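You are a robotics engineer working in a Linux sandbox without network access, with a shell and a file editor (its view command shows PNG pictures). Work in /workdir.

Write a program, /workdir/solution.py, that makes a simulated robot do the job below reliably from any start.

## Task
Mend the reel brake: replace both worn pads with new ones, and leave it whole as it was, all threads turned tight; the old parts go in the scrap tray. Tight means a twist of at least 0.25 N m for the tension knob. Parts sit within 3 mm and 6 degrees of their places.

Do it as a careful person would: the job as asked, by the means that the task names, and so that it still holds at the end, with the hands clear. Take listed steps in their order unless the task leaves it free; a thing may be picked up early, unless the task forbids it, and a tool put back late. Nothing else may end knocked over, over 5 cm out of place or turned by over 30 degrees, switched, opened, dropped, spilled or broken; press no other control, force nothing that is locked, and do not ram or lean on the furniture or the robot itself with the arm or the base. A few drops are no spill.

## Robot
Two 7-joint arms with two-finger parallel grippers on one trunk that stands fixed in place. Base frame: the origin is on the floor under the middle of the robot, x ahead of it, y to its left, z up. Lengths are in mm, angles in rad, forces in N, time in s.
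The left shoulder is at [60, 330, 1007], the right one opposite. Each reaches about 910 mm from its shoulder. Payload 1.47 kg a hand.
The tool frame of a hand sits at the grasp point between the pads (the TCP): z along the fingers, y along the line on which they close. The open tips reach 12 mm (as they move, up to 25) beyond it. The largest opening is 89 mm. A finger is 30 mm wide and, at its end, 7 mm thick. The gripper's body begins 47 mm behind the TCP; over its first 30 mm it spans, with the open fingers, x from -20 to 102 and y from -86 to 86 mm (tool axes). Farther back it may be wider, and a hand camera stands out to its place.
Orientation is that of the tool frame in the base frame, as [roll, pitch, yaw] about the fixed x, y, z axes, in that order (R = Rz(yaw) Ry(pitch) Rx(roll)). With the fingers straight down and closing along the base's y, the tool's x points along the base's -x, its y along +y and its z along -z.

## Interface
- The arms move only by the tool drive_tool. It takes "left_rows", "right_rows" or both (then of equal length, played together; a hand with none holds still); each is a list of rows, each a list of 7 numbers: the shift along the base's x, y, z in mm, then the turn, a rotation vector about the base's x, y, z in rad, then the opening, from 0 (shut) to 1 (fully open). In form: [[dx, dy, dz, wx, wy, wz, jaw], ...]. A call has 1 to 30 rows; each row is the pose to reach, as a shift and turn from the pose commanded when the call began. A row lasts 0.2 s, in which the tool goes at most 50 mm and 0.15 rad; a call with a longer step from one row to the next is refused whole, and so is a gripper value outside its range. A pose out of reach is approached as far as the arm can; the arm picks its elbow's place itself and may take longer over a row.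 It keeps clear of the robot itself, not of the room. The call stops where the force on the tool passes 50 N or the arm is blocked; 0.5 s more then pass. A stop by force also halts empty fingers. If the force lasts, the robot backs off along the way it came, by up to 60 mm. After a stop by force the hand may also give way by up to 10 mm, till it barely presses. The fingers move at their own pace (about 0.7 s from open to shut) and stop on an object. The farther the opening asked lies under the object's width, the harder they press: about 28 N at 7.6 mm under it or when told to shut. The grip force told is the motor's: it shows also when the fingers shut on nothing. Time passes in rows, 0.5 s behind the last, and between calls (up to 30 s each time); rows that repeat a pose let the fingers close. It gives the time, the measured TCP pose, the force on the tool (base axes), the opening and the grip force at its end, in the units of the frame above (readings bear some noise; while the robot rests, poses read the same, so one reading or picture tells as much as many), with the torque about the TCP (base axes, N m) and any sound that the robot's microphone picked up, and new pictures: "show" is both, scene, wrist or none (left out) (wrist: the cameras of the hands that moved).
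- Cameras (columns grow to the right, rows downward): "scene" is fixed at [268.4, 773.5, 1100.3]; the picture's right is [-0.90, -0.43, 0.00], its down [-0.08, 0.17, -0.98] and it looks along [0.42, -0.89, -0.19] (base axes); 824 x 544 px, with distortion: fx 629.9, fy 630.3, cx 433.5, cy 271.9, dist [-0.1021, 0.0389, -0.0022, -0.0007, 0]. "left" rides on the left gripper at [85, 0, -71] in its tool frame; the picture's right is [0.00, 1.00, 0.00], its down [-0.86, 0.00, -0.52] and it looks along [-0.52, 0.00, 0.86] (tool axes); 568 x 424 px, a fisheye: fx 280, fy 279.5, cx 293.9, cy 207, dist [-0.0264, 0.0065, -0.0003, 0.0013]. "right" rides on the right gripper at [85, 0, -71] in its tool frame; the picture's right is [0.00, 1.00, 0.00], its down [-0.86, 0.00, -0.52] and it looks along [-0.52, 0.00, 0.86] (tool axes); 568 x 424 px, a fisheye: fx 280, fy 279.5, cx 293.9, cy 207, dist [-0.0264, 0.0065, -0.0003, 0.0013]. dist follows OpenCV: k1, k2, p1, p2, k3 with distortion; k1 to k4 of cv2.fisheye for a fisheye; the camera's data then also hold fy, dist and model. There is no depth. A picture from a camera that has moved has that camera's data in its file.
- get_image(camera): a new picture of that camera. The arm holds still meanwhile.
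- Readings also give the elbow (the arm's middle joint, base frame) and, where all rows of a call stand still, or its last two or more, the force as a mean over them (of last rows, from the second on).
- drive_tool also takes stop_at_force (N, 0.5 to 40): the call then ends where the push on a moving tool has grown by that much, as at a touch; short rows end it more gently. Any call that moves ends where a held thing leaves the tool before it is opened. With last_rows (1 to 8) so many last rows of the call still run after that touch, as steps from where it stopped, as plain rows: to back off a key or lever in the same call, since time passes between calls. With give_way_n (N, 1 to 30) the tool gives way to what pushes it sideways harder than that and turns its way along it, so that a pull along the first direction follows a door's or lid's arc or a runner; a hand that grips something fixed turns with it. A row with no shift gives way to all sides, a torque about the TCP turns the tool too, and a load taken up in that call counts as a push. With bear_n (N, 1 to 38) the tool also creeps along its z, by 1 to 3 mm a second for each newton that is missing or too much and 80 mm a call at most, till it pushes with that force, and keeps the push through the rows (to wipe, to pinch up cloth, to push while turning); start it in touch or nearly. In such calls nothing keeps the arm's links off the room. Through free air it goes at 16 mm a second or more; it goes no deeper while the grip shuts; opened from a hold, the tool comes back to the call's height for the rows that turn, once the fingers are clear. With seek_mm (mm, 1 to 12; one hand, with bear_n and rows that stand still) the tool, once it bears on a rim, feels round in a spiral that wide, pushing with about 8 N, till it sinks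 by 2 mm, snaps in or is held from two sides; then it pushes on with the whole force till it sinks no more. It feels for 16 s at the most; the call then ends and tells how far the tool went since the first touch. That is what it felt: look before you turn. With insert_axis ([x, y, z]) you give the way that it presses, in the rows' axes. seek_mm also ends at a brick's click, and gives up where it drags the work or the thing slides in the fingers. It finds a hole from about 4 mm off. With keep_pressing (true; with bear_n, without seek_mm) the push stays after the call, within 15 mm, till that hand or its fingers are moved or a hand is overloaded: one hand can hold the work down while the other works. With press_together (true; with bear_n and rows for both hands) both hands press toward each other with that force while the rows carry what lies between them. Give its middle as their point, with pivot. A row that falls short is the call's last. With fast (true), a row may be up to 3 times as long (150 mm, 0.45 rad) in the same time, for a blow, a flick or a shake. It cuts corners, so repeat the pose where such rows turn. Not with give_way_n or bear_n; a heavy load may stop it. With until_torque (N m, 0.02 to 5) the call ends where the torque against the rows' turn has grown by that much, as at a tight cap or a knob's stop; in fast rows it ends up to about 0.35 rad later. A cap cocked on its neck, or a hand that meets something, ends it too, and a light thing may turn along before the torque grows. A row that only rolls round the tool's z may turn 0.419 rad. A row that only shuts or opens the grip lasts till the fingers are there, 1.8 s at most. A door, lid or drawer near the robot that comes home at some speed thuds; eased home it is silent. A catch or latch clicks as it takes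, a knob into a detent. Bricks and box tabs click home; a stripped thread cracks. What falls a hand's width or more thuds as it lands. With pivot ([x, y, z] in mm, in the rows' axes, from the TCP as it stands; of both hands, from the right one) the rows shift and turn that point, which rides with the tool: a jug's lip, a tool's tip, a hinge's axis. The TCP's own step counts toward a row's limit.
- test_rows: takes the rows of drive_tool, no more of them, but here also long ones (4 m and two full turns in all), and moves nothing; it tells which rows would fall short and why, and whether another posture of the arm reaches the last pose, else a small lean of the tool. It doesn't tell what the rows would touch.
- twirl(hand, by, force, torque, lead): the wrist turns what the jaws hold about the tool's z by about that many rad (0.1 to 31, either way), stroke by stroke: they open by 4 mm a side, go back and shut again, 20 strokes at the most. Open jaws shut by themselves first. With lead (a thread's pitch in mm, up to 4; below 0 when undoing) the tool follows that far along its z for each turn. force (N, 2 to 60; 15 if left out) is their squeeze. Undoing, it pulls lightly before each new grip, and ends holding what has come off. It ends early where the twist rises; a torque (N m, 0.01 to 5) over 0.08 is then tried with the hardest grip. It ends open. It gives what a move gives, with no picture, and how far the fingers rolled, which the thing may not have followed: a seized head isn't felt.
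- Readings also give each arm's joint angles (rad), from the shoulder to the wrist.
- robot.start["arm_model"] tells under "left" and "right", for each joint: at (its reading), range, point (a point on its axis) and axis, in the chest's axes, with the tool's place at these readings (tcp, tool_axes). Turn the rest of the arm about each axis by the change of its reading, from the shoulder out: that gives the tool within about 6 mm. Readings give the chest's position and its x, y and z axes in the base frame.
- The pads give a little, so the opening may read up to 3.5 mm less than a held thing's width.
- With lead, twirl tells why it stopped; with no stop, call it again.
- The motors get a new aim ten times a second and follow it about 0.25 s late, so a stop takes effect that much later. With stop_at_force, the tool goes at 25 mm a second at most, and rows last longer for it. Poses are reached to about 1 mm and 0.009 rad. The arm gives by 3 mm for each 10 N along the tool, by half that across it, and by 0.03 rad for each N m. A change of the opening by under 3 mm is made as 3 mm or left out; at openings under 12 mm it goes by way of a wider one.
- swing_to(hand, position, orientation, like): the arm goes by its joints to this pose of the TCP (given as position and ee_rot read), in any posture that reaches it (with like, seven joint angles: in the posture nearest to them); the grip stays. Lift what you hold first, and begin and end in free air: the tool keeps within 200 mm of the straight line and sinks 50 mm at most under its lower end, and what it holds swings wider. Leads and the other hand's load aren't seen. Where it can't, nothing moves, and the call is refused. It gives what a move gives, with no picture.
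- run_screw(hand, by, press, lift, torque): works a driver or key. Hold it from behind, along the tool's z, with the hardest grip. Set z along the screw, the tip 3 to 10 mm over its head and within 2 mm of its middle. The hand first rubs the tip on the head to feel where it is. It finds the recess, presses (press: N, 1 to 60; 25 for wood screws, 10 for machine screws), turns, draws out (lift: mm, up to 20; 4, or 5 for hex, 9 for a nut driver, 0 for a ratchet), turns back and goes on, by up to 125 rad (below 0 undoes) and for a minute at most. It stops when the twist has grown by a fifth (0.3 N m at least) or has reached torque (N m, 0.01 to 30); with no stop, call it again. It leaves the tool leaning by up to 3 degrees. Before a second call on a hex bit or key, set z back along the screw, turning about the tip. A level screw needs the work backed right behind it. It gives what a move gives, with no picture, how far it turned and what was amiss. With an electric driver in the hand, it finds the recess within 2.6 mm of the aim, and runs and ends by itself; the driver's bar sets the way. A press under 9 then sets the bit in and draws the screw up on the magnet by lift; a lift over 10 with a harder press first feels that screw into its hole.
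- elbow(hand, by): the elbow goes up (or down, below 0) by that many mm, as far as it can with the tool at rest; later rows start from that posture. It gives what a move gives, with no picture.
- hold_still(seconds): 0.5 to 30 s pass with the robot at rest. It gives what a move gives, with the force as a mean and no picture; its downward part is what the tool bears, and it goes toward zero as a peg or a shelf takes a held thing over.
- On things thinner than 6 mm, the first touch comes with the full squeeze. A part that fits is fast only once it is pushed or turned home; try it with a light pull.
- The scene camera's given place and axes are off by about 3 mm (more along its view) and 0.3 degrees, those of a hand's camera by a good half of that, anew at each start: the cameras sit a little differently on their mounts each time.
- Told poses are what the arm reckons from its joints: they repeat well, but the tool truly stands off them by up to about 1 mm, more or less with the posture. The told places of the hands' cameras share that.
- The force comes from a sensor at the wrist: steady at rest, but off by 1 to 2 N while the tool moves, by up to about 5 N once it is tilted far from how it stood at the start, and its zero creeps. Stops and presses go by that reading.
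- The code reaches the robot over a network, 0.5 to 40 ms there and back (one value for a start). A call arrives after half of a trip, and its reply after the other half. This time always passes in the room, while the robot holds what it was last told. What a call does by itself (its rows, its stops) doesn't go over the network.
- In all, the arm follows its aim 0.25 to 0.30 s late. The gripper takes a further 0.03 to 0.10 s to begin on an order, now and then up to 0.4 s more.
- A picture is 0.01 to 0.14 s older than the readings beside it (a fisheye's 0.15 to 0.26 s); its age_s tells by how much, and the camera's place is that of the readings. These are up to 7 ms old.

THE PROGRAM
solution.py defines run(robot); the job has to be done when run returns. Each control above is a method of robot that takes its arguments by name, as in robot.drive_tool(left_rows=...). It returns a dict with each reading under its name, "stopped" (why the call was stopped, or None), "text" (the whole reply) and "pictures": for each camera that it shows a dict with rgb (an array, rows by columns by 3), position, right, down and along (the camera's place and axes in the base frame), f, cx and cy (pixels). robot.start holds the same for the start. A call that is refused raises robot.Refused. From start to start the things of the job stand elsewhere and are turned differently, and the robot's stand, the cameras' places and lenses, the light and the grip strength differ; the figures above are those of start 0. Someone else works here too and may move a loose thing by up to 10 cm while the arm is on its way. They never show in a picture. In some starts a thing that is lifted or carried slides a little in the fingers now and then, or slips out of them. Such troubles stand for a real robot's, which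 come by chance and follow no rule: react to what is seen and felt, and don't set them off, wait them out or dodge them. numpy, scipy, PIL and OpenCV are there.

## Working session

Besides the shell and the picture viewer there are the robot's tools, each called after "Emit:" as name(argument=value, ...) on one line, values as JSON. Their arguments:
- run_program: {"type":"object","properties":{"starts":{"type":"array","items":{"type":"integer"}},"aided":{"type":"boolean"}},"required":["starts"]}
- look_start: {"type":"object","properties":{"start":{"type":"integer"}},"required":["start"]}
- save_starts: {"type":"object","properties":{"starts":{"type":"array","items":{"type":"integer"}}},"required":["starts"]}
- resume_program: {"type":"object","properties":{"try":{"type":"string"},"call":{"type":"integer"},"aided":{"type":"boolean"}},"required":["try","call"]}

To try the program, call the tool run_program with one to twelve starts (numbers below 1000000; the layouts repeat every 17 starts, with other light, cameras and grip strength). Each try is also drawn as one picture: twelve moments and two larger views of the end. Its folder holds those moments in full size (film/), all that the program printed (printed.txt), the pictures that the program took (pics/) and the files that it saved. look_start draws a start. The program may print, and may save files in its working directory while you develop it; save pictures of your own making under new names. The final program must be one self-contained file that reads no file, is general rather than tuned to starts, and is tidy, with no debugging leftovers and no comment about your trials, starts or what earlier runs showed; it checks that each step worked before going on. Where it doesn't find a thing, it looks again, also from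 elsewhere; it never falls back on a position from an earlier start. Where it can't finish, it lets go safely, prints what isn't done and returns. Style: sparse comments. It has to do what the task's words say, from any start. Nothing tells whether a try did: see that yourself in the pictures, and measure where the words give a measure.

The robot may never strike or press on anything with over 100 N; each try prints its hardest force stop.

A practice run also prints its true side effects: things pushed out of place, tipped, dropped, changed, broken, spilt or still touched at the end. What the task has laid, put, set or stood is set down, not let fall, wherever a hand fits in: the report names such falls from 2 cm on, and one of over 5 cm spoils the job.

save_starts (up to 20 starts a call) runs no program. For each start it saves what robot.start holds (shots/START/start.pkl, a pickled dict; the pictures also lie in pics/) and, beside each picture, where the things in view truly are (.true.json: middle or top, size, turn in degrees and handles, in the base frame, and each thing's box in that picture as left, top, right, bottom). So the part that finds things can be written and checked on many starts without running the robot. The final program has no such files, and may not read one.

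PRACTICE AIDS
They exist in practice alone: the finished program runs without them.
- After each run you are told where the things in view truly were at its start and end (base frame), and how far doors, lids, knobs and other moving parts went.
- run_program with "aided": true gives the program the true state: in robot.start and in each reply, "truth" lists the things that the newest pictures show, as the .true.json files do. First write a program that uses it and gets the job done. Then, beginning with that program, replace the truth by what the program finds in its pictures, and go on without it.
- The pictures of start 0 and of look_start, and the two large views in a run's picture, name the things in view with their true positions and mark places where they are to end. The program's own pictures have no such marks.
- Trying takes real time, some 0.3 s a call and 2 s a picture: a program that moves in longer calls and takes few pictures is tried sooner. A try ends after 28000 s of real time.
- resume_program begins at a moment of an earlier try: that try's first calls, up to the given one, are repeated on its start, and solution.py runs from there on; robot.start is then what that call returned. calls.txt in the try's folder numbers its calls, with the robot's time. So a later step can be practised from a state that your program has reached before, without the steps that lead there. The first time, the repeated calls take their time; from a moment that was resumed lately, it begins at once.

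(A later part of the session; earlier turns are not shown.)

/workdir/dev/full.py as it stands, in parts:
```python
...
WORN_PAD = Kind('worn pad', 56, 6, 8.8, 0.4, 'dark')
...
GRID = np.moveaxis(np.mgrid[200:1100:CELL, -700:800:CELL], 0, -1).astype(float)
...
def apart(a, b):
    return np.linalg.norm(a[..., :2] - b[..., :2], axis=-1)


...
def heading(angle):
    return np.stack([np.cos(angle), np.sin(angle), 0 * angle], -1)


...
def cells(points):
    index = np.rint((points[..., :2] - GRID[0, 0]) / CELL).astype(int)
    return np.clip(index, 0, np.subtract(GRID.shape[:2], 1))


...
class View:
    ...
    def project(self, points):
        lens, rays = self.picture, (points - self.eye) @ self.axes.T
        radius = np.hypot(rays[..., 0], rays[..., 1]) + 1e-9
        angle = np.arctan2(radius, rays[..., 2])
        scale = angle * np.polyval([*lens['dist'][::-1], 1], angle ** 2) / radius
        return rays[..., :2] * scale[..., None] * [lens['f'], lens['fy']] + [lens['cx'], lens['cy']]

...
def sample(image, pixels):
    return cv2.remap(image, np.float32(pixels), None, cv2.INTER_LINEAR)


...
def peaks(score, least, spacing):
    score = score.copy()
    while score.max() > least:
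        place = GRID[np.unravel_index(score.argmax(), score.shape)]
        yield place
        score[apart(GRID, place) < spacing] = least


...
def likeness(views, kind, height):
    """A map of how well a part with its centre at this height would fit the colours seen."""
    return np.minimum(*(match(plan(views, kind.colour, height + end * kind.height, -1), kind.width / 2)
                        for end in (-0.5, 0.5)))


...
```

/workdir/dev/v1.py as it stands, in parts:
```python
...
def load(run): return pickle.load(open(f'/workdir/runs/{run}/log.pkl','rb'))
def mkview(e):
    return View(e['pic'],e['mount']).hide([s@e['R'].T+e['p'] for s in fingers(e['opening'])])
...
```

```bash
cd /workdir && cat -n src/b_job.py | sed -n 480,710p; cat src/h_log.py src/h_drop.py
```

```text
   480	            self.close_on(part, self.spindle_pose(self.seat(part), grip), grip)
   481	        if not self.rise():
   482	            raise Mishap('it sticks on the spindle')
   483	
   484	    def set_down(self, part, spots, tilts, floor, gap):
   485	        arm, width = self.arm, part.kind.width
   486	        closed, options = arm.body(), []
   487	        for spot, tilt, skew in product(spots, tilts, self.skews()):
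   488	            pose = tool_pose(np.r_[spot[:2], 0], arm.grip, arm.skewed(spot, skew), tilt)
   489	            pose[2] = floor - attitude(pose[3:]).apply(closed)[:, 2].min()
   490	            options.append((pose, spot))
   491	        chosen = self.choose(self.roomy(options, arm.body(width + gap), part))
   492	        if not chosen:
   493	            raise Mishap('there is no room to set it down')
   494	        pose, spot = chosen
   495	        self.travel(pose)
   496	        arm.follow([pose - [0, 0, 8, 0, 0]], stop_at_force=3.5)
   497	        if arm.pose[2] > pose[2] + 17:  # more than a slide in the fingers explains
   498	            self.fixtures.append(drum(width / 2, BENCH, floor + 17) + [*spot[:2], 0])
   499	            raise Mishap('something is in the way where it should go')
   500	        arm.open(width + gap)
   501	        part.pose = np.r_[spot[:2], floor + part.kind.height / 2, 0, 0, arm.pose[3]]
   502	        part.place = 'loose'
   503	        arm.shift(85)
   504	        self.confirm(part)
   505	
   506	    def park(self, part):
   507	        arm = self.arm
   508	        room, reach = distances(self.relief(0) <= BENCH), apart(GRID, arm.shoulder)
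   509	        cost = apart(GRID, arm.spindle) + 4 * np.maximum(100 - room, 0) + 3 * np.maximum(130 - self.inland, 0)
   510	        for point in [arm.spindle] + [other.pose for other in self.parts if other.place == 'loose']:
   511	            cost += 4 * np.maximum(165 - apart(GRID, point), 0)
   512	        own_side = arm.sign * (GRID[..., 1] - arm.spindle[1]) > -30
   513	        allowed = own_side & (room > 45) & (self.inland > 70) & (reach > 380) & (reach < 680)
   514	        spots = list(islice(peaks(np.where(allowed, -cost, -np.inf), -np.inf, 50), 8))
   515	        self.set_down(part, spots, [arm.grip.level], BENCH, 12)
   516	        part.place = self.place_of(part)
   517	
   518	    def scrap(self, part):
   519	        if self.attempt:
   520	            self.find_tray()
   521	        spots = on_bench([(x, y, 0) for x, y in product((-34, 34, -38, 38, -30, 30), (0, -10, 10))], self.tray)
   522	        self.set_down(part, spots, self.arm.grip.level - np.array([0.23, 0, 0.4]), TRAY_FLOOR, 7)
   523	        self.find_tray()
   524	        part.place = self.place_of(part)
   525	
   526	    def thread(self, pose, depth):
   527	        """Get the held part over the spindle's tip, feeling round for the way if it lands on it."""
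   528	        arm = self.arm
   529	        for offset in (np.zeros(3), np.zeros(3), *(2.4 * heading(np.arange(6) * 2 * np.pi * 5 / 6))):
   530	            arm.follow([np.r_[pose[:2] + offset[:2], arm.pose[2:]]], stop_at_force=8)
   531	            arm.settle()
   532	            arm.shift(pose[2] + depth - 9 - arm.pose[2], stop_at_force=5)
   533	            if arm.pose[2] < pose[2] + depth - 6:
   534	                return True
   535	            arm.shift(3)
   536	        return False
   537	
   538	    def lower(self, pose):
   539	        """Slide the part down the spindle, on which it may rub; True if it lands at the right height."""
   540	        arm = self.arm
   541	        for _ in range(4):
   542	            if arm.pose[2] < pose[2] + 7 or not arm.shift(pose[2] + 6 - arm.pose[2], stop_at_force=10):
   543	                return arm.shift(pose[2] - 7 - arm.pose[2], stop_at_force=5)
   544	        return False
   545	
   546	    def put_on(self, part):
   547	        arm, seat = self.arm, self.seat(part)
   548	        if part.kind is KNOB:
   549	            pose = tool_pose(seat, arm.grip, arm.skewed(seat, np.pi) + STROKE / 2, 0)
   550	        else:
   551	            pose = self.spindle_pose(seat, arm.grip)
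   552	        self.travel(pose)
   553	        arm.settle()
   554	        if not (self.thread(pose, SPINDLE_TOP - seat[2] + part.kind.height / 2) and self.lower(pose)):
   555	            arm.grip = arm.grip._replace(exact=False)
   556	            raise Mishap('it does not go down on its seat')
   557	        part.place, part.pose = 'near spindle', np.r_[seat, 0, 0, 0]
   558	        if part.kind is KNOB:
   559	            self.screw_down(part)
   560	        else:
   561	            arm.open(part.kind.width + SPARE)
   562	        part.place = 'spindle'
   563	        self.rise()
   564	
   565	    # The knob
   566	
   567	    def measure_knob(self, part, yaw):
   568	        """Set the knob's height and spin from two views on the spindle; the hand ends over it near this yaw."""
   569	        arm, views = self.arm, []
   570	        for angle in (arm.skewed(arm.spindle, np.pi), yaw):
   571	            self.travel(np.r_[arm.spindle, SPINDLE_TOP + 48, angle, 0])
   572	            views.append(arm.look())
   573	        fits = [fit_part(views, KNOB, np.r_[arm.spindle, KNOB_HOME + rise, 0, 0, 0], [1, 1, 4, 0.02, 0.02])
   574	                for rise in (0, THREAD / 2, THREAD)]
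   575	        pose, quality = max(fits, key=lambda result: result[1])
   576	        if quality < GOOD_FIT:
   577	            part.place = 'lost'
   578	            raise Mishap('it is not on the spindle')
   579	        part.pose = np.r_[arm.spindle, pose[2], 0, 0, pose[5]]
   580	
   581	    def new_hold(self, part, yaw):
   582	        arm, grip = self.arm, self.arm.grip
   583	        arm.open(KNOB.width + 22)
   584	        part.place = 'near spindle'
   585	        arm.follow([np.r_[arm.spindle, arm.pose[2:]]])
   586	        arm.shift(yaw=nearest(arm.pose[3], yaw, LOBE) - arm.pose[3], turn=0.4)
   587	        arm.settle()
   588	        arm.shut(part, grip)
   589	
   590	    def unscrew(self, part, grip):
   591	        arm, lead = self.arm, PITCH * STROKE / (2 * np.pi)
   592	        start = arm.skewed(arm.spindle, np.pi) - STROKE / 2
   593	        arm.open(KNOB.width + 22)
   594	        self.measure_knob(part, start)
   595	        self.close_on(part, tool_pose(part.pose, grip, nearest(part.pose[5], start, LOBE), 0), grip)
   596	        arm.shift(yaw=0.15, turn=0.05)
   597	        for _ in range(16):
   598	            arm.shift(lead, start + STROKE - arm.pose[3], turn=0.4)
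   599	            part.pose[2] += lead
   600	            held = arm.pose.copy()
   601	            if part.pose[2] > KNOB_HOME + THREAD - 2.5:
   602	                if not arm.shift(7, stop_at_force=6):
   603	                    return
   604	                arm.follow([held])
   605	            self.new_hold(part, start)
   606	        raise Mishap('it does not come off')
   607	
   608	    def screw_down(self, part):
   609	        arm, lead = self.arm, PITCH * STROKE / (2 * np.pi)
   610	        start = arm.pose[3]
   611	        for _ in range(16):
   612	            if arm.shift(-lead, -STROKE, turn=0.3, until_torque=TIGHT) and self.twist_tight():
   613	                break
   614	            self.new_hold(part, start)
   615	        else:
   616	            raise Mishap('it does not come tight')
   617	        arm.open(KNOB.width + 22)
   618	        part.place = 'near spindle'
   619	        self.measure_knob(part, arm.skewed(arm.spindle, 1.0))
   620	        if abs(part.pose[2] - KNOB_HOME) > 3:
   621	            part.place = 'near spindle'
   622	            raise Mishap('it jams before it is down')
   623	
   624	    def twist_tight(self):
   625	        for _ in range(10):
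   626	            self.arm.shift(yaw=-0.015)
   627	            self.arm.rest()
   628	            if self.arm.twist > TIGHT:
   629	                return True
   630	        return False
   631	
   632	    # The whole
   633	
   634	    def recover(self, part):
   635	        """Get the hand clear, with the part if it is still held and comes along."""
   636	        arm = self.arm
   637	        if arm.load and arm.holds() and self.rise():
   638	            part.place = 'hand'
   639	            return
   640	        if arm.load:
   641	            part.place, part.pose = 'lost', np.r_[arm.position + arm.turn.apply(arm.grip.centre), 0, 0, 0]
   642	            if apart(part.pose, arm.spindle) < 12:
   643	                part.place, part.pose[:3] = 'near spindle', self.seat(part)
   644	        arm.open(max(arm.opening, part.kind.width + SPARE))
   645	        self.rise()
   646	
   647	    def bring(self, part, goal):
   648	        trouble = None
   649	        for self.attempt in range(ATTEMPTS):
   650	            try:
   651	                if trouble:
   652	                    self.recover(part)
   653	                trouble, lost = None, part.place == 'lost'
   654	                if lost:
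   655	                    self.search(part)
   656	                if part.place == 'near spindle' or part.place == 'spindle' != goal:
   657	                    self.take_off(part)
   658	                elif part.place not in (goal, 'hand'):
   659	                    self.pick_up(part, lost)
   660	                if part.place == 'hand':
   661	                    if goal == 'spindle' and self.arm.grip.exact:
   662	                        self.put_on(part)
   663	                    elif goal == 'tray' and self.arm is self.right:
   664	                        self.scrap(part)
   665	                    else:
   666	                        self.park(part)
   667	                if part.place == goal:
   668	                    return
   669	            except (Mishap, self.robot.Refused) as error:
   670	                trouble = error
   671	        raise Mishap(trouble or 'it does not stay there')
   672	
   673	    def mend(self):
   674	        self.survey()
   675	        stack, fresh = self.parts[:len(STACK)], self.parts[len(STACK):]
   676	        steps = [(part, 'tray' if part.kind is WORN_PAD else 'bench') for part in reversed(stack)]
   677	        steps += [(fresh.pop() if part.kind is WORN_PAD else part, 'spindle') for part in stack]
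   678	        self.to_do = [f'{part.kind.name} to the {goal}' for part, goal in steps]
   679	        for part, goal in steps:
   680	            self.bring(part, goal)
   681	            self.to_do.pop(0)
   682	
   683	    def withdraw(self):
   684	        """Set down what is still held and take the hand away."""
   685	        arm, part = self.arm, self.arm.load
   686	        for step in (self.recover, self.park, self.recover):
   687	            with suppress(Mishap, self.robot.Refused):
   688	                if arm.load:
   689	                    step(part)
   690	        if arm.load:
   691	            arm.shift(BENCH - arm.pose[2], stop_at_force=4)
   692	        if arm.load or arm.jaw == 0:
   693	            arm.open(FULL_OPENING - SPARE)
   694	        self.go_home()
   695	
   696	
   697	def run(robot):
   698	    job = Job(robot)
   699	    for stage in (job.mend, job.withdraw):
   700	        try:
   701	            stage()
   702	        except (Mishap, robot.Refused) as error:
   703	            print('Stopped:', error)
   704	    print('Not done: ' + '; '.join(job.to_do) if job.to_do else 'The brake is mended.')


# ======== dev harness
import pickle as _pk, functools as _ft, traceback as _tb
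np.set_printoptions(precision=1, suppress=True, linewidth=200)
_LOG, _T, _SAVE, _ARM = [], [0.0], True, [None]
def _wrap(owner, name, after=None, before=None):
    f = owner[name] if isinstance(owner, dict) else getattr(owner, name)
    @_ft.wraps(f)
    def g(*a, **k):
        if before: before(*a, **k)
        r = f(*a, **k)
        if after: after(r, *a, **k)
        return r
    if isinstance(owner, dict): owner[name] = g
    else: setattr(owner, name, g)
_F = open('log.txt', 'w')
def _p(*a): print('%5.0f' % _T[0], *a, file=_F, flush=True)
def _read(r, s, reply):
    _T[0] = reply['time']; s.reply = reply
    s.f = np.array(reply[s.side + '_force']); s.m = np.array(reply[s.side + '_moment']); s.q = np.array(reply[s.side + '_joint angles']); s.elbow = np.array(reply[s.side + '_elbow']); _ARM[0] = s
    extra = [l for l in reply['text'].split('\n') if 'sound' in l or 'heard' in l or 'short' in l]
    if extra: _p('!! TEXT', extra)
_wrap(Arm, 'read', _read)
_TAG = ['']
def _view(r, s, reply):
    if _SAVE: _LOG.append(dict(tag=_TAG[0], side=s.side, pic=reply['pictures'][s.side], truth=reply.get('truth'), p=s.position, R=s.turn.as_matrix(), opening=s.opening, t=_T[0], mount=s.mount.copy(), load=s.load and s.load.kind.name, grip=s.load and tuple(s.grip)))
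    s.truth = reply.get('truth') or []
_wrap(Arm, 'view', _view)
def _play(r, s, poses, **k):
    e = s.position - s.aim[0]
    if np.linalg.norm(e) > 3.5 or np.linalg.norm(s.f) > 15: _p('!! off', _TAG[0], s.side, s.pose, 'e', e, 'f', s.f, k)
    if _TAG[0] in _VERBOSE and (k or len(poses) > 5): _p('   ', s.pose, 'e', e, 'f', s.f, 'm', np.round(s.m * 100), 'o', s.opening, k, r)
_VERBOSE = ()
_wrap(Arm, 'play', _play)
_init = Mishap.__init__
def _mis(s, *a): _init(s, *a); _p('!! MISHAP', _TAG[0], *a, _TOUCH if _TAG[0] == 'put_on' else '', _ARM[0].elbow if 'blocked' in str(a[0]) else '')
Mishap.__init__ = _mis
def _true(arm, part):
    nm = {'new pad': 'brake pad'}.get(part.kind.name, part.kind.name)
    c = [t for t in arm.truth if t['name'] == nm]
    if not c: return ''
    t = min(c, key=lambda t: np.linalg.norm(t['centre'] - part.pose[:3]))
    return 'err %s tilt %s' % (part.pose[:3] - t['centre'], t['tilt'])
for _n in ('survey', 'find_tray', 'search', 'pick_up', 'take_off', 'park', 'scrap', 'put_on', 'unscrew', 'screw_down', 'twist_tight', 'recover', 'withdraw'):
    _wrap(Job, _n, before=lambda s, *a, _n=_n: _TAG.__setitem__(0, _n))
_wrap(Job, 'confirm', lambda r, s, part: _p('  confirm', part.kind.name, part.pose[:3], 'moved %.1f q %.2f' % (r, _Q[0]), _true(s.arm, part)))
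_Q = [0]
_QS, _ALL = [], {}
_wrap(globals(), 'fit_part', lambda r, *a: (_Q.__setitem__(0, r[1]), _QS.append(r[1])))
def _near(k, near):
    c = [t for e in _LOG[-3:] for t in e['truth'] or [] if t['name'] == {'new pad': 'brake pad'}.get(k.name, k.name)]
    t = min(c, key=lambda t: apart(np.array(t['centre']), near)) if c else None
    return t and (np.array(t['centre']), t['tilt'])
_wrap(globals(), 'calibrate', lambda r, v, b: _p('calib', len(v), r[0], r[1][:2], '%.2f' % r[2]))
_wrap(globals(), 'find_pose', lambda r, v, k, near: _p('  find_pose', k.name, len(v), near, None if r is None else (r[:3], np.degrees(r[3:5])), 'q %.2f' % max(_QS, default=0), 'true', _near(k, near)), lambda *a: _QS.clear())
_wrap(Job, 'survey', lambda r, s: _p('tray', s.tray * [1, 1, 57.3], 'wall', s.wall, 'pads', [p.pose[:2] for p in s.parts[7:]]))
_wrap(Job, 'find_tray', lambda r, s: _p('  tray', s.tray * [1, 1, 57.3]))
_wrap(Job, 'search', lambda r, s, part: _p('  found', part.place, _true(s.arm, part)))
_wrap(Job, 'measure_knob', lambda r, s, part, yaw: _p('  knob', part.pose[2].round(1), np.degrees(part.pose[5]).round(1), _true(s.arm, part)))
def _rel(a): return np.degrees(a.sign * (a.skewed(a.pose, 0) - a.pose[3])).round()
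_wrap(Job, 'close_on', lambda r, s, part, pose, grip: _p('  grip', s.arm.side[0], part.kind.name, 'o', s.arm.opening, 'rel', _rel(s.arm), 'tilt', pose[4], 'level %.2f' % grip.level, 'f', s.arm.f))
_wrap(Job, 'put_on', lambda r, s, part: _p('  on', part.kind.name, 'touches', _TOUCH), lambda s, part: _TOUCH.clear())
_TOUCH = []
_wrap(Arm, 'play', lambda r, s, poses, **k: r and _TAG[0] == 'put_on' and _TOUCH.append('%.1f%s' % ((s.position + s.turn.apply(s.grip.centre))[2] - s.load.kind.height / 2, s.f.round().astype(int))))
_wrap(Job, 'twist_tight', lambda r, s: _p('  tight', r, s.arm.twist, s.arm.pose))
def _swivel(s):
    line = unit(s.position + s.turn.apply([0, 0, -247]) - s.shoulder); b = s.elbow - s.shoulder
    side = unit(np.cross(UP, line)); return np.degrees(np.arctan2(s.sign * (b @ side), b @ np.cross(line, side))).round()
_SW = {}
def _el(r, s, *a, **k):
    w, old = _swivel(s), _SW.get(s.side, 0); _SW[s.side] = w
    if abs(w - old) > 35 and _TAG[0] != 'survey' or s.side == 'right' and s.elbow[1] < -420 and _T[0] > 8: _p('   elbow', _TAG[0], s.side, old, '->', w, s.elbow, s.pose, 'q', np.degrees(s.q).round())
_wrap(Arm, 'play', _el)
_run = run
def run(robot):
    try: _run(robot)
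    except Exception: print('!! CRASH', _tb.format_exc()[-900:])
    finally:
        _p('end')
        if _SAVE: _pk.dump(_LOG, open('log.pkl', 'wb'))
# deliberate drops
_RNG = [None]; _DROPS = [0]; _P_DROP, _MAX_DROPS, _SALT = 0.16, 5, 1
_rows, _travel = Arm.rows, Job.travel
_ARMED = [False]
def _travel2(s, goal):
    if _RNG[0] is None: _RNG[0] = np.random.default_rng([int(abs(s.robot.start['left_position'][0] * 10 + s.robot.start['right_position'][1] * 1000)), _SALT])
    _ARMED[0] = bool(s.arm.load) and _DROPS[0] < _MAX_DROPS and _RNG[0].random() < _P_DROP * 2
    if not _ARMED[0]: return _travel(s, goal)
    path = s.route(goal)
    if path[0, 2] > s.arm.pose[2] + 1: s.arm.follow(path[:1])
    u = _RNG[0].random(); u = u * u if _TAG[0] in ('park', 'scrap') else 1 - u * u
    k = int(np.clip(round(u * len(path)), 2, len(path)))
    s.arm.follow(path[1:k]); _DROPS[0] += 1
    _p('!! DROP', s.arm.load.kind.name, _TAG[0], (s.arm.position + s.arm.turn.apply(s.arm.grip.centre)))
    s.arm.jaw = s.arm.load.kind.width + 12; s.arm.shift()
Job.travel = _travel2
```

```bash
cd /workdir && cat dev/v1.py dev/v2.py; echo -----; cat dev/u8.py; ls dev runs | head -120
```

```text
import pickle,numpy as np,sys
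sys.path.insert(0,'/workdir/dev')
from full import *
from PIL import Image, ImageDraw
def load(run): return pickle.load(open(f'/workdir/runs/{run}/log.pkl','rb'))
def mkview(e):
    return View(e['pic'],e['mount']).hide([s@e['R'].T+e['p'] for s in fingers(e['opening'])])
def draw(view,kind,pose,size=150,k=3):
    c=view.project(pose[:3]); o=(c-size/2).astype(int)
    im=Image.fromarray(np.asarray(view.picture['rgb'],np.uint8)).crop((*o,*(o+size))).resize((size*k,size*k),Image.LANCZOS)
    d=ImageDraw.Draw(im)
    P,T,S=part_outline(kind,pose,view.eye); px,n,w,cl=view.edges(P,T,2); q=view.project(P)
    err=abs(((q-px)*n).sum(1))
    for a,s,ww,cc,e in zip(q,S,w,cl,err):
        if s:
            x,y=(a-o+0.5)*k
            d.ellipse((x-1.2,y-1.2,x+1.2,y+1.2),fill=(0,0,255) if not cc else (255,0,0) if e>1 or ww==0 else (255,255,0) if ww<0.8 else (0,255,0))
    return im
def sheet(ims,cols):
    w,h=ims[0].size
    M=Image.new('RGB',(w*cols,h*((len(ims)+cols-1)//cols)))
    for k,im in enumerate(ims): M.paste(im,(k%cols*w,k//cols*h))
    M.save('/workdir/pics/z.png')
if __name__=='__main__':
    ims=[]
    for run,t,kind,xy in (('016_start7',326,DISC,(530.3,389.1)),('015_start8',318,DISC,(517.2,451.9)),('016_start15',356,WORN_PAD,(527.9,-182))):
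        e=min(load(run),key=lambda e:abs(e['t']-t)); v=mkview(e)
        pose,q=fit_part([v],kind,np.r_[xy,747,0,0,0],[5,5,0.3,1e-3,1e-3]); print(pose,q)
        ims.append(draw(v,kind,pose,130))
    sheet(ims,3)
import re,glob,importlib,types
from v1 import *
import full
src=open('/workdir/dev/full.py').read()
KINDS={k.name:k for k in (KNOB,COLLAR,SPRING,PLATE,DISC,WORN_PAD,NEW_PAD)}
cases=[]
for d in sorted(glob.glob('/workdir/runs/01[56]_*')):
    L=load(d.split('/')[-1])
    for l in open(d+'/printed.txt'):
        m=re.match(r' *(\d+) +confirm (\w+ \w+) \[(.*?)\]',l)
        if m:
            e=min(L,key=lambda e:abs(e['t']-int(m[1])))
            cases.append((KINDS[m[2]],mkview(e),np.array(m[3].split(),float)))
rng=np.random.default_rng(0)
for tol in (1,1.5,2):
    mod=types.ModuleType('m'); exec(src.replace("abs(error + step @ slopes) < 1)",f"abs(error + step @ slopes) < {tol})"),mod.__dict__)
    res={}
    for kind,v,p in cases:
        kind=getattr(mod,[n for n in ('KNOB','COLLAR','SPRING','PLATE','DISC','WORN_PAD','NEW_PAD') if getattr(full,n) is kind][0])
        v.__class__=mod.View
        t=mod.fit_part([v],kind,np.r_[p+np.r_[rng.normal(0,1,2),0],0,0,0],[5,5,0.3,1e-3,1e-3])[1]
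        fp,f=mod.fit_part([v],kind,np.r_[p+rng.uniform(12,70)*heading(np.array(rng.uniform(0,7))),0,0,0],[5,5,0.3,1e-3,1e-3])
        if apart(fp,p)<3: f=0
        res.setdefault(kind.name,[]).append((t,f))
    print('tol',tol)
    for k,r in res.items():
        r=np.array(r); print('  %-15s true'%k,np.sort(r[:,0])[:4].round(2),'false',np.sort(r[:,1])[-3:].round(2))
-----
# offline planning on the saved starts with a stub robot
import sys,pickle,time; sys.path.insert(0,'/workdir/dev')
from full import *
np.set_printoptions(precision=0,suppress=True,linewidth=200)
class Stub:
    Refused=KeyError
    def __init__(s,st): s.start=st
ims=[]
for n in range(17):
    st=pickle.load(open(f'/workdir/shots/{n}/start.pkl','rb')); J=Job(Stub(st))
    V=J.left.views+J.right.views
    base,J.tray,pads=find_brake(V),find_slab(V,TRAY),find_pads(V); J.lay_out(base,pads)
    for a in J.arms: a.reaches=lambda p:True; a.pose=np.r_[a.home,a.skewed(a.home,1.),.15]
    out=[]
    class Done(Exception): pass
    def trav(goal): raise Done(goal)
    J.travel=trav
    for part in J.parts[6::-1]:
        a=J.arm=J.arms_for(part,base)[0]; a.load=part; a.grip=spindle_grip(part.kind,True); a.opening=part.kind.width; part.place='hand'
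        try: (J.scrap if part.kind is WORN_PAD else J.park)(part)
        except Done as d:
            g=d.args[0]; c=g[:3]+attitude(g[3:]).apply(a.grip.centre); part.pose=np.r_[c[:2],(744 if part.kind is WORN_PAD else 740)+part.kind.height/2,0,0,0]; part.place='bench'
            m=[m for m in (12,6,2) if clearance(J.relief(m,part),g,a.body(part.kind.width+7))>-.5]
            out.append(f"{part.kind.name.split()[-1]}:{a.side[0]}{np.degrees(a.sign*(a.skewed(c,0)-g[3])):.0f}/{g[4]:.1f}/m{m[0]}")
        except Mishap as e: out.append('FAIL '+str(e))
        a.load=None
    J.arm=J.left
    for part in J.parts[7:]:
        u=spindle_grip(NEW_PAD,True); o=[(tool_pose(part.pose,u,J.grip_yaw(part,k),u.level),k) for k in SKEWS]
        out.append('pad'+str(np.degrees([k for _,k in J.roomy(o,hand(72),part)][:3])))
    print(n,J.wall,*out)
    H=J.relief(0); im=np.dstack([np.clip((H-740)*6,0,255),np.clip(H-740,0,255),(J.inland>0)*90.]).astype(np.uint8)
    ims.append(cv2.resize(im[::-1,::-1],None,fx=.5,fy=.5,interpolation=cv2.INTER_AREA))
from u1 import sheet; sheet(ims,4)
dev:
a_vision_v1.py
aid1.py
b_job_v1.py
base.py
cal1.py
cal2.py
col.py
crop.py
e1.py
e2.py
e3.py
e4.py
e5.py
full.py
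kin.py
lm.py
mont.py
mounts.pkl
t1.py
t2.py
t3.py
t4.py
t5.py
t6.py
t7.py
u1.py
u2.py
u3.py
u4.py
u5.py
u6.py
u7.py
u8.py
v0.py
v1.py
v2.py

runs:
002_start5
003_start5
004_start5
005_start5
006_start5
007_start5
008_start5
009_start5
010_start5
011_start0
011_start10
011_start13
011_start2
011_start4
011_start8
013_start0
013_start6
014_start0
014_start8
015_start0
015_start6
015_start8
016_start1
016_start11
016_start12
016_start14
016_start15
016_start16
016_start2
016_start3
016_start4
016_start7
016_start8
016_start9
017_start11
017_start12
017_start4
017_start8
018_start8
019_start0
019_start1
019_start10
019_start13
019_start15
019_start16
019_start2
019_start3
019_start5
019_start6
019_start7
019_start9
020_start5
021_start5
```

```bash
cd /workdir && cat src/h_elbow.py; cat runs/021_start5/log.txt 2>/dev/null | head -60; head -60 runs/021_start5/printed.txt
```

```text
np.set_printoptions(precision=0, suppress=True, linewidth=220)
def run(robot):
    J = Job(robot); a = J.right
    rd = Arm.read
    def read(s, r):
        rd(s, r); s.el = np.array(r[s.side + '_elbow']); s.t = r['time']; s.r = r
    Arm.read = read
    F = open('log.txt', 'w')
    def say(tag): print('%-8s' % tag, '%.1f' % a.t, '%d' % np.degrees(a.swivel(a.joints)[0]), a.el, np.degrees(a.joints), a.pose[:3], np.degrees(a.pose[3:]), a.r['stopped'] or '', file=F, flush=True)
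    pl = Arm.play; N = [30]
    def play(s, poses, **k):
        for i in range(0, len(poses), N[0]):
            try: pl(s, poses[i:i + N[0]], **k)
            finally:
                if s is a: say('  %d' % len(poses[i:i + N[0]]))
        return False
    Arm.play = play
    try: J.survey()
    except Mishap: pass
    if a.pose[1] < -200 and a.el[1] < -400:
        for by in (60, 200):
            a.read(robot.elbow(hand='right', by=by)); say('elbow')
        a.tuck(0); say('tuck')
    J.arm = a
    def circle(p):
        for skew, tilt in STANCES[:4]:
            yaw = a.skewed(p, skew); J.travel(np.r_[p - 100 * tilt * heading(yaw), yaw, tilt]); say('c%d' % np.degrees(skew))
    for n in (30, 4):
        N[0] = n
        try:
            J.use(a); J.go_home(); say('home')
            circle(np.r_[540, -250, 850]); J.go_home(); say('home')
        except (Mishap, robot.Refused) as e: say('MISHAP'); a.tuck(0); say('tuck')
  1      5.0 7 [  38. -378. 1300.] [  51.  -20.  -14.  105.   -5.   94. -142.] [ 369. -131. 1153.] [360.   0.] 
  14     8.4 -12 [   0. -315. 1298.] [  4. -21.  22. 105.   8.  94. 147.] [ 369. -131. 1153.] [59.  0.] 
  13     16.1 0 [  61. -327. 1305.] [ -6. -10.   3. 117.   8.  69. 116.] [ 505. -320. 1040.] [59.  9.] 
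  19     23.3 9 [ 243. -286. 1238.] [ 8. 29. 19. 93. 32. 46. 98.] [626.  16. 936.] [86. 36.] 
  6      26.4 1 [ 293. -165. 1092.] [ 35.  63.   2.  25.  -2.  92. 120.] [631.  78. 936.] [96.  0.] 
  19     32.1 1 [ 291. -166. 1098.] [35. 62.  2. 27. -2. 91.  0.] [631.  78. 936.] [216.   0.] 
  19     37.8 6 [ 292. -168. 1100.] [  34.   62.    8.   28.   -7.   91. -118.] [631.  78. 936.] [336.   0.] 
  17     43.3 0 [ 203. -257. 1258.] [ 28.  22.  -2.  93.   1.  65. -52.] [582. -77. 936.] [257.   0.] 
  17     47.3 -3 [ 158. -282. 1284.] [ 34.  12. -17. 108.   4.  60.  59.] [ 554. -164.  936.] [137.   0.] 
  17     51.3 8 [  59. -366. 1303.] [ 34. -12. -34. 117.   0.  68. 123.] [ 505. -320. 1040.] [59.  9.] 
  1      72.3 8 [  60. -365. 1303.] [ 34. -12. -33. 117.   0.  68. 123.] [ 505. -320. 1040.] [59.  9.] 
home     72.3 8 [  60. -365. 1303.] [ 34. -12. -33. 117.   0.  68. 123.] [ 505. -320. 1040.] [59.  9.] 
  13     73.9 9 [  54. -370. 1302.] [ 34. -14. -34. 122.   5.  63. 119.] [ 506. -315. 1024.] [59. 17.] stopped in row 4 (right hand): the arm was blocked (forearm on something outside); the commanded pose is now the measured one
MISHAP   73.9 9 [  54. -370. 1302.] [ 34. -14. -34. 122.   5.  63. 119.] [ 506. -315. 1024.] [59. 17.] stopped in row 4 (right hand): the arm was blocked (forearm on something outside); the commanded pose is now the measured one
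tuck     75.4 0 [  48. -333. 1304.] [ -2. -12.  -3. 124.  17.  62. 109.] [ 506. -315. 1024.] [59. 17.] 
  2      76.6 0 [  52. -332. 1305.] [ -3. -12.  -2. 119.  11.  67. 114.] [ 505. -320. 1040.] [59.  9.] 
home     76.6 0 [  52. -332. 1305.] [ -3. -12.  -2. 119.  11.  67. 114.] [ 505. -320. 1040.] [59.  9.] 
  4      78.0 1 [  40. -335. 1304.] [ -2. -14.  -6. 127.  23.  58. 103.] [ 506. -314. 1020.] [59. 20.] 
  4      79.5 2 [  38. -339. 1304.] [ -0. -14. -10. 133.  38.  53.  90.] [ 507. -307. 1000.] [59. 31.] 
  4      81.0 0 [ 100. -340. 1302.] [  3.  -2. -13. 141.  59.  43.  65.] [ 508. -305.  886.] [59. 35.] 
  1      81.8 0 [ 129. -338. 1297.] [  3.   3. -13. 141.  67.  41.  57.] [ 508. -304.  850.] [59. 36.] 
c50      81.8 0 [ 129. -338. 1297.] [  3.   3. -13. 141.  67.  41.  57.] [ 508. -304.  850.] [59. 36.] 
  4      83.2 -1 [ 145. -321. 1292.] [ 12.   7. -10. 133.  26.  36.  97.] [ 529. -268.  850.] [66. 12.] 
  2      84.2 -2 [ 164. -307. 1285.] [ 17.  11. -10. 125.   8.  42. 113.] [ 540. -250.  850.] [69.  0.] 
c59      84.2 -2 [ 164. -307. 1285.] [ 17.  11. -10. 125.   8.  42. 113.] [ 540. -250.  850.] [69.  0.] 
  4      85.7 -1 [ 167. -309. 1284.] [ 15.  12.  -8. 124.   8.  44.  92.] [ 540. -250.  850.] [91.  0.] 
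  4      87.0 -1 [ 174. -310. 1281.] [ 12.  13.  -5. 122.   7.  47.  64.] [ 540. -250.  850.] [119.   0.] 
  4      88.4 0 [ 178. -312. 1280.] [ 10.  14.  -2. 120.   5.  49.  38.] [ 540. -250.  850.] [147.   0.] 
  4      89.8 0 [ 182. -314. 1278.] [  7.  14.   1. 119.   2.  50.  12.] [ 540. -250.  850.] [175.   0.] 
  3      91.0 0 [ 183. -315. 1278.] [  6.  14.   2. 119.   0.  51.  -1.] [ 540. -250.  850.] [189.   0.] 
c180     91.0 0 [ 183. -315. 1278.] [  6.  14.   2. 119.   0.  51.  -1.] [ 540. -250.  850.] [189.   0.] 
  4      92.4 1 [ 183. -316. 1278.] [  5.  14.   4. 119.  -2.  51. -19.] [ 540. -250.  850.] [211.   0.] 
  4      93.8 1 [ 181. -318. 1279.] [  3.  14.   7. 120.  -5.  50. -45.] [ 540. -250.  850.] [239.   0.] 
  4      95.1 2 [ 176. -321. 1281.] [  0.  13.  10. 121.  -8.  48. -71.] [ 540. -250.  850.] [267.   0.] 
  4      96.5 2 [ 171. -324. 1283.] [ -3.  12.  13. 123.  -9.  45. -98.] [ 540. -250.  850.] [295.   0.] 
  3      97.7 2 [ 169. -325. 1284.] [  -4.   12.   15.  124.  -10.   44. -112.] [ 540. -250.  850.] [309.   0.] 
c300     97.7 2 [ 169. -325. 1284.] [  -4.   12.   15.  124.  -10.   44. -112.] [ 540. -250.  850.] [309.   0.] 
  4      99.1 2 [ 160. -327. 1287.] [  -5.   10.   13.  126.   -9.   43. -108.] [ 531. -268.  850.] [302.   0.] 
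  4      100.5 1 [ 164. -325. 1286.] [ -3.  10.  11. 125.  -8.  46. -80.] [ 529. -272.  850.] [275.   0.] 
  4      101.8 1 [ 167. -325. 1285.] [ -1.  11.   8. 124.  -6.  48. -55.] [ 527. -276.  850.] [247.   0.] 
  2      102.8 1 [ 168. -324. 1284.] [ -0.  11.   7. 123.  -5.  49. -42.] [ 526. -278.  850.] [233.   0.] 
  4      104.2 0 [ 168. -324. 1284.] [  1.  11.   4. 123.  -2.  50. -17.] [ 524. -282.  850.] [205.   0.] 
  4      105.7 0 [ 166. -324. 1285.] [  2.  11.   2. 124.   1.  50.   7.] [ 522. -286.  850.] [177.   0.] 
  4      107.1 0 [ 155. -325. 1289.] [  4.   8.  -1. 124.   3.  50.  32.] [ 520. -290.  864.] [149.   0.] 
  2      108.1 0 [ 141. -326. 1293.] [  4.   6.  -2. 124.   4.  53.  45.] [ 519. -292.  886.] [135.   0.] 
  4      109.5 0 [ 116. -328. 1299.] [  4.   1.  -3. 122.   5.  58.  73.] [ 517. -296.  930.] [107.   0.] 
  4      110.8 0 [  93. -330. 1303.] [  4.  -4.  -3. 120.   4.  62. 101.] [ 515. -300.  974.] [79.  0.] 
  4      112.2 0 [  71. -332. 1304.] [  2.  -8.  -3. 118.   6.  66. 120.] [ 511. -308. 1018.] [59.  3.] 
  2      113.2 1 [  52. -335. 1305.] [  1. -12.  -6. 119.  10.  66. 114.] [ 505. -320. 1040.] [59.  9.] 
home     113.2 1 [  52. -335. 1305.] [  1. -12.  -6. 119.  10.  66. 114.] [ 505. -320. 1040.] [59.  9.] 
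```

```bash
cd /workdir && for s in 0 5 15; do echo == $s; grep -E 'elbow|blocked' runs/019_start$s/log.txt | cut -c1-220 | head -14; done
```

```text
== 0
  601 !! MISHAP search stopped in row 5 (right hand): the arm was blocked (forearm on something outside); the commanded pose is now the measured one 
  602 !! MISHAP recover stopped in row 1 (right hand): the arm was blocked (forearm on something outside); the commanded pose is now the measured one 
  605 !! MISHAP search stopped in row 2 (right hand): the arm was blocked (forearm on something outside); the commanded pose is now the measured one 
  606 !! MISHAP recover stopped in row 1 (right hand): the arm was blocked (forearm on something outside); the commanded pose is now the measured one 
  608 !! MISHAP search stopped in row 2 (right hand): the arm was blocked (forearm on something outside); the commanded pose is now the measured one 
  608 !! MISHAP search stopped in row 2 (right hand): the arm was blocked (forearm on something outside); the commanded pose is now the measured one 
== 5
   52 !! MISHAP survey stopped in row 17 (right hand): the arm was blocked (forearm on something outside); the commanded pose is now the measured one 
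   53 !! MISHAP withdraw stopped in row 2 (right hand): the arm was blocked (forearm on something outside); the commanded pose is now the measured one 
== 15
  471 !! MISHAP search stopped in row 8 (right hand): the arm was blocked (forearm on something outside); the commanded pose is now the measured one 
  489 !! MISHAP search stopped in row 11 (right hand): the arm was blocked (forearm on something outside); the commanded pose is now the measured one 
  502 !! MISHAP search stopped in row 11 (right hand): the arm was blocked (forearm on something outside); the commanded pose is now the measured one 
  516 !! MISHAP search stopped in row 12 (right hand): the arm was blocked (forearm on something outside); the commanded pose is now the measured one 
  530 !! MISHAP search stopped in row 11 (right hand): the arm was blocked (forearm on something outside); the commanded pose is now the measured one 
  543 !! MISHAP search stopped in row 10 (right hand): the arm was blocked (forearm on something outside); the commanded pose is now the measured one 
  557 !! MISHAP search stopped in row 10 (right hand): the arm was blocked (forearm on something outside); the commanded pose is now the measured one 
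  569 !! MISHAP search stopped in row 5 (right hand): the arm was blocked (forearm on something outside); the commanded pose is now the measured one 
  569 !! MISHAP search stopped in row 5 (right hand): the arm was blocked (forearm on something outside); the commanded pose is now the measured one 
```

```bash
cd /workdir && grep -E '!!|find_pose|found|tray' runs/019_start9/log.txt | cut -c1-230 | head -30; echo; grep -E '!!|find_pose|found' runs/019_start16/log.txt | cut -c1-230 | tail -12; echo; grep -E '!!|find_pose|found|tray' runs/019_start0/log.txt | cut -c1-200 | head -30
```

```text
   67 tray [ 525.8 -230.5  -35.9] wall -581.0 pads [array([514., 232.]), array([598., 190.])]
  215 !! DROP spring collar park [524.2  22.  891.8]
  216 !! TEXT ['heard: thud']
  216 !! MISHAP park it slipped out of the fingers 
  233   find_pose spring collar 3 [366. -10.] (array([363.8, -10.1, 744.5]), array([0., 0.])) q 0.73 true (array([364., -11., 744.]), 0)
  233   found bench err [-0.2  0.9  0.5] tilt 0
  313 !! DROP worn pad scrap [ 514.8 -169.4  797.6]
  314 !! MISHAP scrap it slipped out of the fingers 
  332   find_pose worn pad 3 [ 516. -166.] (array([ 514.1, -174. ,  761.7]), array([ 27.4, -21.1])) q 0.65 true (array([ 514., -174.,  762.]), 34)
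  332   found loose err [ 0.1 -0.  -0.3] tilt 34
  344 !! MISHAP pick_up the fingers cannot get at it 
  361   find_pose worn pad 3 [ 516. -166.] (array([ 514.2, -173.9,  761.6]), array([ 27.3, -20.9])) q 0.64 true (array([ 514., -174.,  762.]), 34)
  361   found loose err [ 0.2  0.1 -0.4] tilt 34
  374 !! MISHAP pick_up the fingers cannot get at it 
  391   find_pose worn pad 3 [ 516. -166.] (array([ 514.2, -174. ,  761.8]), array([ 27.2, -21.3])) q 0.63 true (array([ 514., -174.,  762.]), 34)
  391   found loose err [ 0.2 -0.  -0.2] tilt 34
  405 !! MISHAP pick_up the fingers cannot get at it 
  422   find_pose worn pad 3 [ 516. -166.] (array([ 514.2, -174.3,  761.4]), array([ 28.2, -20.8])) q 0.64 true (array([ 514., -174.,  762.]), 34)
  422   found loose err [ 0.2 -0.3 -0.6] tilt 34
  435 !! MISHAP pick_up the fingers cannot get at it 
  453   find_pose worn pad 3 [ 516. -166.] (array([ 514.3, -174. ,  761.6]), array([ 27.3, -21.1])) q 0.63 true (array([ 514., -174.,  762.]), 34)
  453   found loose err [ 0.3 -0.  -0.4] tilt 34
  466 !! MISHAP pick_up the fingers cannot get at it 
  483   find_pose worn pad 3 [ 516. -166.] (array([ 514.2, -174.1,  761.6]), array([ 27.5, -21.1])) q 0.64 true (array([ 514., -174.,  762.]), 34)
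  483   found loose err [ 0.2 -0.1 -0.4] tilt 34
  496 !! MISHAP pick_up the fingers cannot get at it 
  514   find_pose worn pad 3 [ 516. -166.] (array([ 514.1, -174.1,  761.5]), array([ 28.1, -21. ])) q 0.62 true (array([ 514., -174.,  762.]), 34)
  514   found loose err [ 0.1 -0.1 -0.5] tilt 34
  527 !! MISHAP pick_up the fingers cannot get at it 
  545   find_pose worn pad 3 [ 518. -166.] (array([ 514.2, -174.1,  761.6]), array([ 27. , -21.2])) q 0.65 true (array([ 514., -174.,  762.]), 34)

 1137   find_pose tension knob 3 [630. 276.] (array([633.6, 274.8, 744. ]), array([0., 0.])) q 0.61 true None
 1137   found bench 
 1166 !! MISHAP park it is not where it was 
 1185   find_pose tension knob 3 [630. 278.] (array([631.7, 276.6, 746.8]), array([  1.5, -15.1])) q 0.47 true (array([631., 276., 751.]), 180)
 1185   found loose err [ 0.7  0.6 -4.2] tilt 180
 1214 !! MISHAP park it is not where it was 
 1232   find_pose tension knob 3 [632. 278.] (array([633.9, 276.6, 748.1]), array([ 12. , -11.1])) q 0.50 true (array([633., 276., 751.]), 180)
 1232   found loose err [ 0.9  0.6 -2.9] tilt 180
 1256 !! MISHAP park it is not where it was 
 1273   find_pose tension knob 3 [634. 282.] (array([635.2, 279.9, 744.3]), array([0., 0.])) q 0.55 true (array([635., 280., 751.]), 180)
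 1273   found bench err [ 0.2 -0.1 -6.7] tilt 180
 1302 !! MISHAP park it does not stay there 

   52 tray [ 692.9 -177.6   28.8] wall -479.0 pads [array([558., 166.]), array([648., 196.])]
  158 !! DROP tension knob park [686.8 111.5 928.1]
  159 !! TEXT ['heard: thud']
  159 !! MISHAP park it slipped out of the fingers 
  176   find_pose tension knob 3 [686. 280.] (array([686.3, 284.7, 751. ]), array([0., 0.])) q 0.78 true (array([687., 285., 751.]), 0)
  176   found bench err [-0.7 -0.3  0. ] tilt 0
  198 !! DROP spring collar park [671.9  93.8 921.6]
  199 !! TEXT ['heard: thud']
  199 !! MISHAP park it slipped out of the fingers 
  216   find_pose spring collar 3 [652. 154.] (array([651.7, 154.3, 750.8]), array([-22.2,   0.1])) q 0.71 true (array([652., 154., 751.]), 22)
  216   found loose err [-0.3  0.3 -0.2] tilt 22
  323 !! DROP worn pad scrap [675.3  -7.2 872.1]
  324 !! TEXT ['heard: thud']
  324 !! MISHAP scrap it slipped out of the fingers 
  342   find_pose worn pad 3 [ 426. -110.] None q 0.02 true (array([677., -11., 743.]), 0)
  359   find_pose worn pad 3 [426. -60.] None q 0.10 true (array([677., -11., 743.]), 0)
  386   find_pose worn pad 3 [674. -14.] (array([676.3,  -9.9, 740.9]), array([0., 0.])) q 0.81 true (array([677., -11., 743.]), 0)
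  386   found loose err [-0.7  1.1 -2.1] tilt 0
  402 !! off pick_up right [676.3  -9.9 761.2   1.6   0. ] e [1.  1.  3.2] f [0.  0.6 5.2] {}
  402 !! MISHAP pick_up the fingers did not shut on it 
  404 !! off recover right [676.3  -9.9 761.2   1.6   0. ] e [0.9 0.7 3.5] f [-0.3  0.1  1.1] {}
  418   find_pose worn pad 2 [768. -36.] (array([769.4, -33.7, 743. ]), array([0., 0.])) q 0.92 true (array([770., -34., 743.]), 0)
  418   found bench err [-0.6  0.3  0. ] tilt 0
  435 !! DROP worn pad find_tray [ 521.  -304.7  969.3]
  436 !! TEXT ['heard: thud']
  436 !! MISHAP find_tray it slipped out of the fingers 
  459   find_pose worn pad 3 [ 426. -300.] None q 0.24 true (array([ 522., -306.,  743.]), 0)
  492   find_pose worn pad 3 [426.  94.] None q 0.11 true (array([680.,  80., 801.]), 0)
  517   find_pose worn pad 3 [428. 370.] None q 0.33 true (array([680.,  80., 801.]), 0)
  547   find_pose worn pad 3 [ 426. -174.] None q 0.07 true (array([ 522., -306.,  743.]), 0)
```

```bash
cd /workdir && cat > dev/w1.py <<'EOF'
from v1 import *
L=load('019_start0')
es=[e for e in L if 436<e['t']<560]
ims=[]
for e in es:
    v=mkview(e)
    sc=likeness([v],WORN_PAD,747)
    tr=sc[apart(GRID,np.array([522,-306.]))<6].max()
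    pk=[(p.astype(int).tolist(),round(float(sc[tuple(cells(p))]),2)) for p in islice(peaks(sc,0.2,50),4)]
    print('%.0f'%e['t'],e['side'],e['p'].round(),'true %.2f'%tr,pk)
e=es[0]
Image.fromarray(np.asarray(e['pic']['rgb'],np.uint8)).resize((852,636)).save('/workdir/pics/z.png')
EOF
cd dev && cp ../src/a_vision.py /tmp/a.py && cat ../src/a_vision.py ../src/b_job.py > full.py && python w1.py
```

```text
440 right [ 508. -330.  961.] true 0.02 [([344, 38], 0.45), ([384, 106], 0.39), ([378, -288], 0.39), ([278, -12], 0.36)]
444 right [ 490. -345. 1040.] true 0.01 [([420, -418], 0.5), ([422, -308], 0.47), ([422, -362], 0.43), ([298, 100], 0.41)]
448 right [ 426. -300.  851.] true 0.74 [([518, -308], 0.74), ([270, -124], 0.54), ([406, -316], 0.54), ([404, -366], 0.52)]
454 right [ 426. -299.  851.] true 0.23 [([414, -392], 0.69), ([370, -60], 0.59), ([240, -384], 0.56), ([234, -248], 0.52)]
459 right [ 426. -300.  850.] true 0.59 [([516, -302], 0.59), ([404, -198], 0.5), ([396, -254], 0.42), ([222, -672], 0.36)]
476 left [ 487.  394. 1040.] true -0.00 [([412, 160], 0.51), ([422, 372], 0.5), ([416, 256], 0.49), ([420, 306], 0.44)]
483 right [436.  32. 850.] true -0.00 [([354, 8], 0.49), ([414, 118], 0.48), ([272, 362], 0.47), ([274, 734], 0.38)]
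486 right [426.  94. 851.] true -0.00 [([328, -62], 0.56), ([412, 288], 0.53), ([332, 192], 0.49), ([320, 92], 0.47)]
492 right [427.  94. 850.] true -0.00 [([350, 278], 0.6), ([240, -8], 0.56), ([352, -100], 0.54), ([226, 280], 0.5)]
508 left [384. 414. 850.] true -0.00 [([388, 484], 0.5), ([332, 412], 0.5), ([316, 266], 0.44), ([1074, -410], 0.36)]
511 left [428. 370. 850.] true -0.00 [([368, 146], 0.57), ([402, 394], 0.5), ([416, 464], 0.5), ([332, 110], 0.42)]
517 left [428. 370. 849.] true -0.00 [([376, 478], 0.59), ([254, 596], 0.59), ([244, 294], 0.59), ([376, 234], 0.54)]
528 left [673. 109. 980.] true -0.00 [([424, 16], 0.5), ([420, 158], 0.5), ([420, -174], 0.47), ([416, -288], 0.4)]
536 right [ 426. -174.  850.] true 0.72 [([520, -304], 0.72), ([416, -264], 0.57), ([370, 30], 0.54), ([424, -182], 0.51)]
542 right [ 426. -174.  850.] true 0.80 [([522, -302], 0.8), ([366, 62], 0.6), ([232, -186], 0.56), ([280, -320], 0.55)]
547 right [ 426. -173.  850.] true 0.72 [([516, -302], 0.76), ([408, -2], 0.62), ([246, -284], 0.43), ([380, -68], 0.38)]
```

View /workdir/pics/z.png

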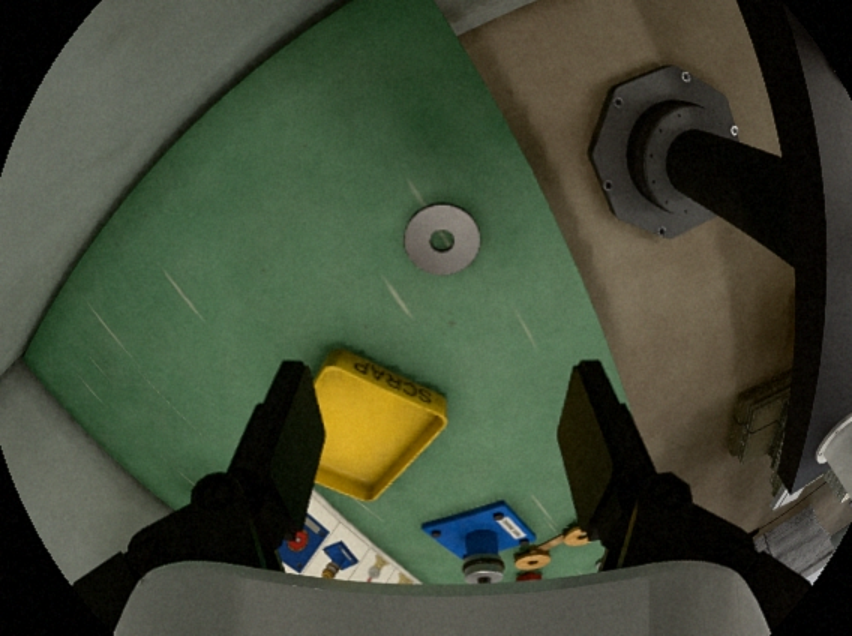

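```bash
cd /workdir/dev && cat > w2.py <<'EOF'
from v1 import *
import glob
np.set_printoptions(precision=2,suppress=True,linewidth=200)
res={}
for d in sorted(glob.glob('/workdir/runs/019_*')+glob.glob('/workdir/runs/016_*')):
    try: L=load(d.split('/')[-1])
    except Exception: continue
    for e in L:
        if e['load'] : continue
        v=None
        for t in e['truth'] or []:
            c=np.array(t['centre'],float)
            if t['name']=='worn pad' and c[2]<750 and t['tilt']<5 and np.linalg.norm(c-e['pic']['position'])<520:
                v=v or mkview(e)
                px=v.project(c+[0,0,3]+18*heading(np.arange(12)*.52))[None]
                if sample(v.clear,px).min()<1: continue
                T=sample(v.tint,px)[0]
                if T.std(0).max()<0.25: res.setdefault('pad',[]).append(np.median(T,0))
            if t['name']=='scrap tray' and np.linalg.norm(c-e['pic']['position'])<520:
                v=v or mkview(e)
                px=v.project(np.r_[c[:2],744]+np.array([[0,0,0],[3,3,0],[-3,3,0],[0,-4,0]]))[None]
                if sample(v.clear,px).min()<1 or e['t']>250: continue
                res.setdefault('tray',[]).append(np.median(sample(v.tint,px)[0],0))
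for k,r in res.items():
    r=np.array(r); print(k,len(r)); print(np.percentile(r,[0,2,10,25,50,75,90,98,100],axis=0).T)
r=np.array(res['pad']); print(r[np.argsort(r[:,2])][::len(r)//30].T)
r=np.array(res['tray']); print(r[np.argsort(r[:,1])][-20:].T)
EOF
python w2.py
```

```text
Traceback (most recent call last):
  File "/workdir/dev/w2.py", line 9, in <module>
    if e['load'] : continue
       ~^^^^^^^^
KeyError: 'load'
```

```bash
cd /workdir/dev && sed -i "s/if e\['load'\] : continue/if e.get('load'): continue/" w2.py && python w2.py
```

```text
Traceback (most recent call last):
  File "/workdir/dev/w2.py", line 12, in <module>
    c=np.array(t['centre'],float)
               ~^^^^^^^^^^
KeyError: 'centre'
```

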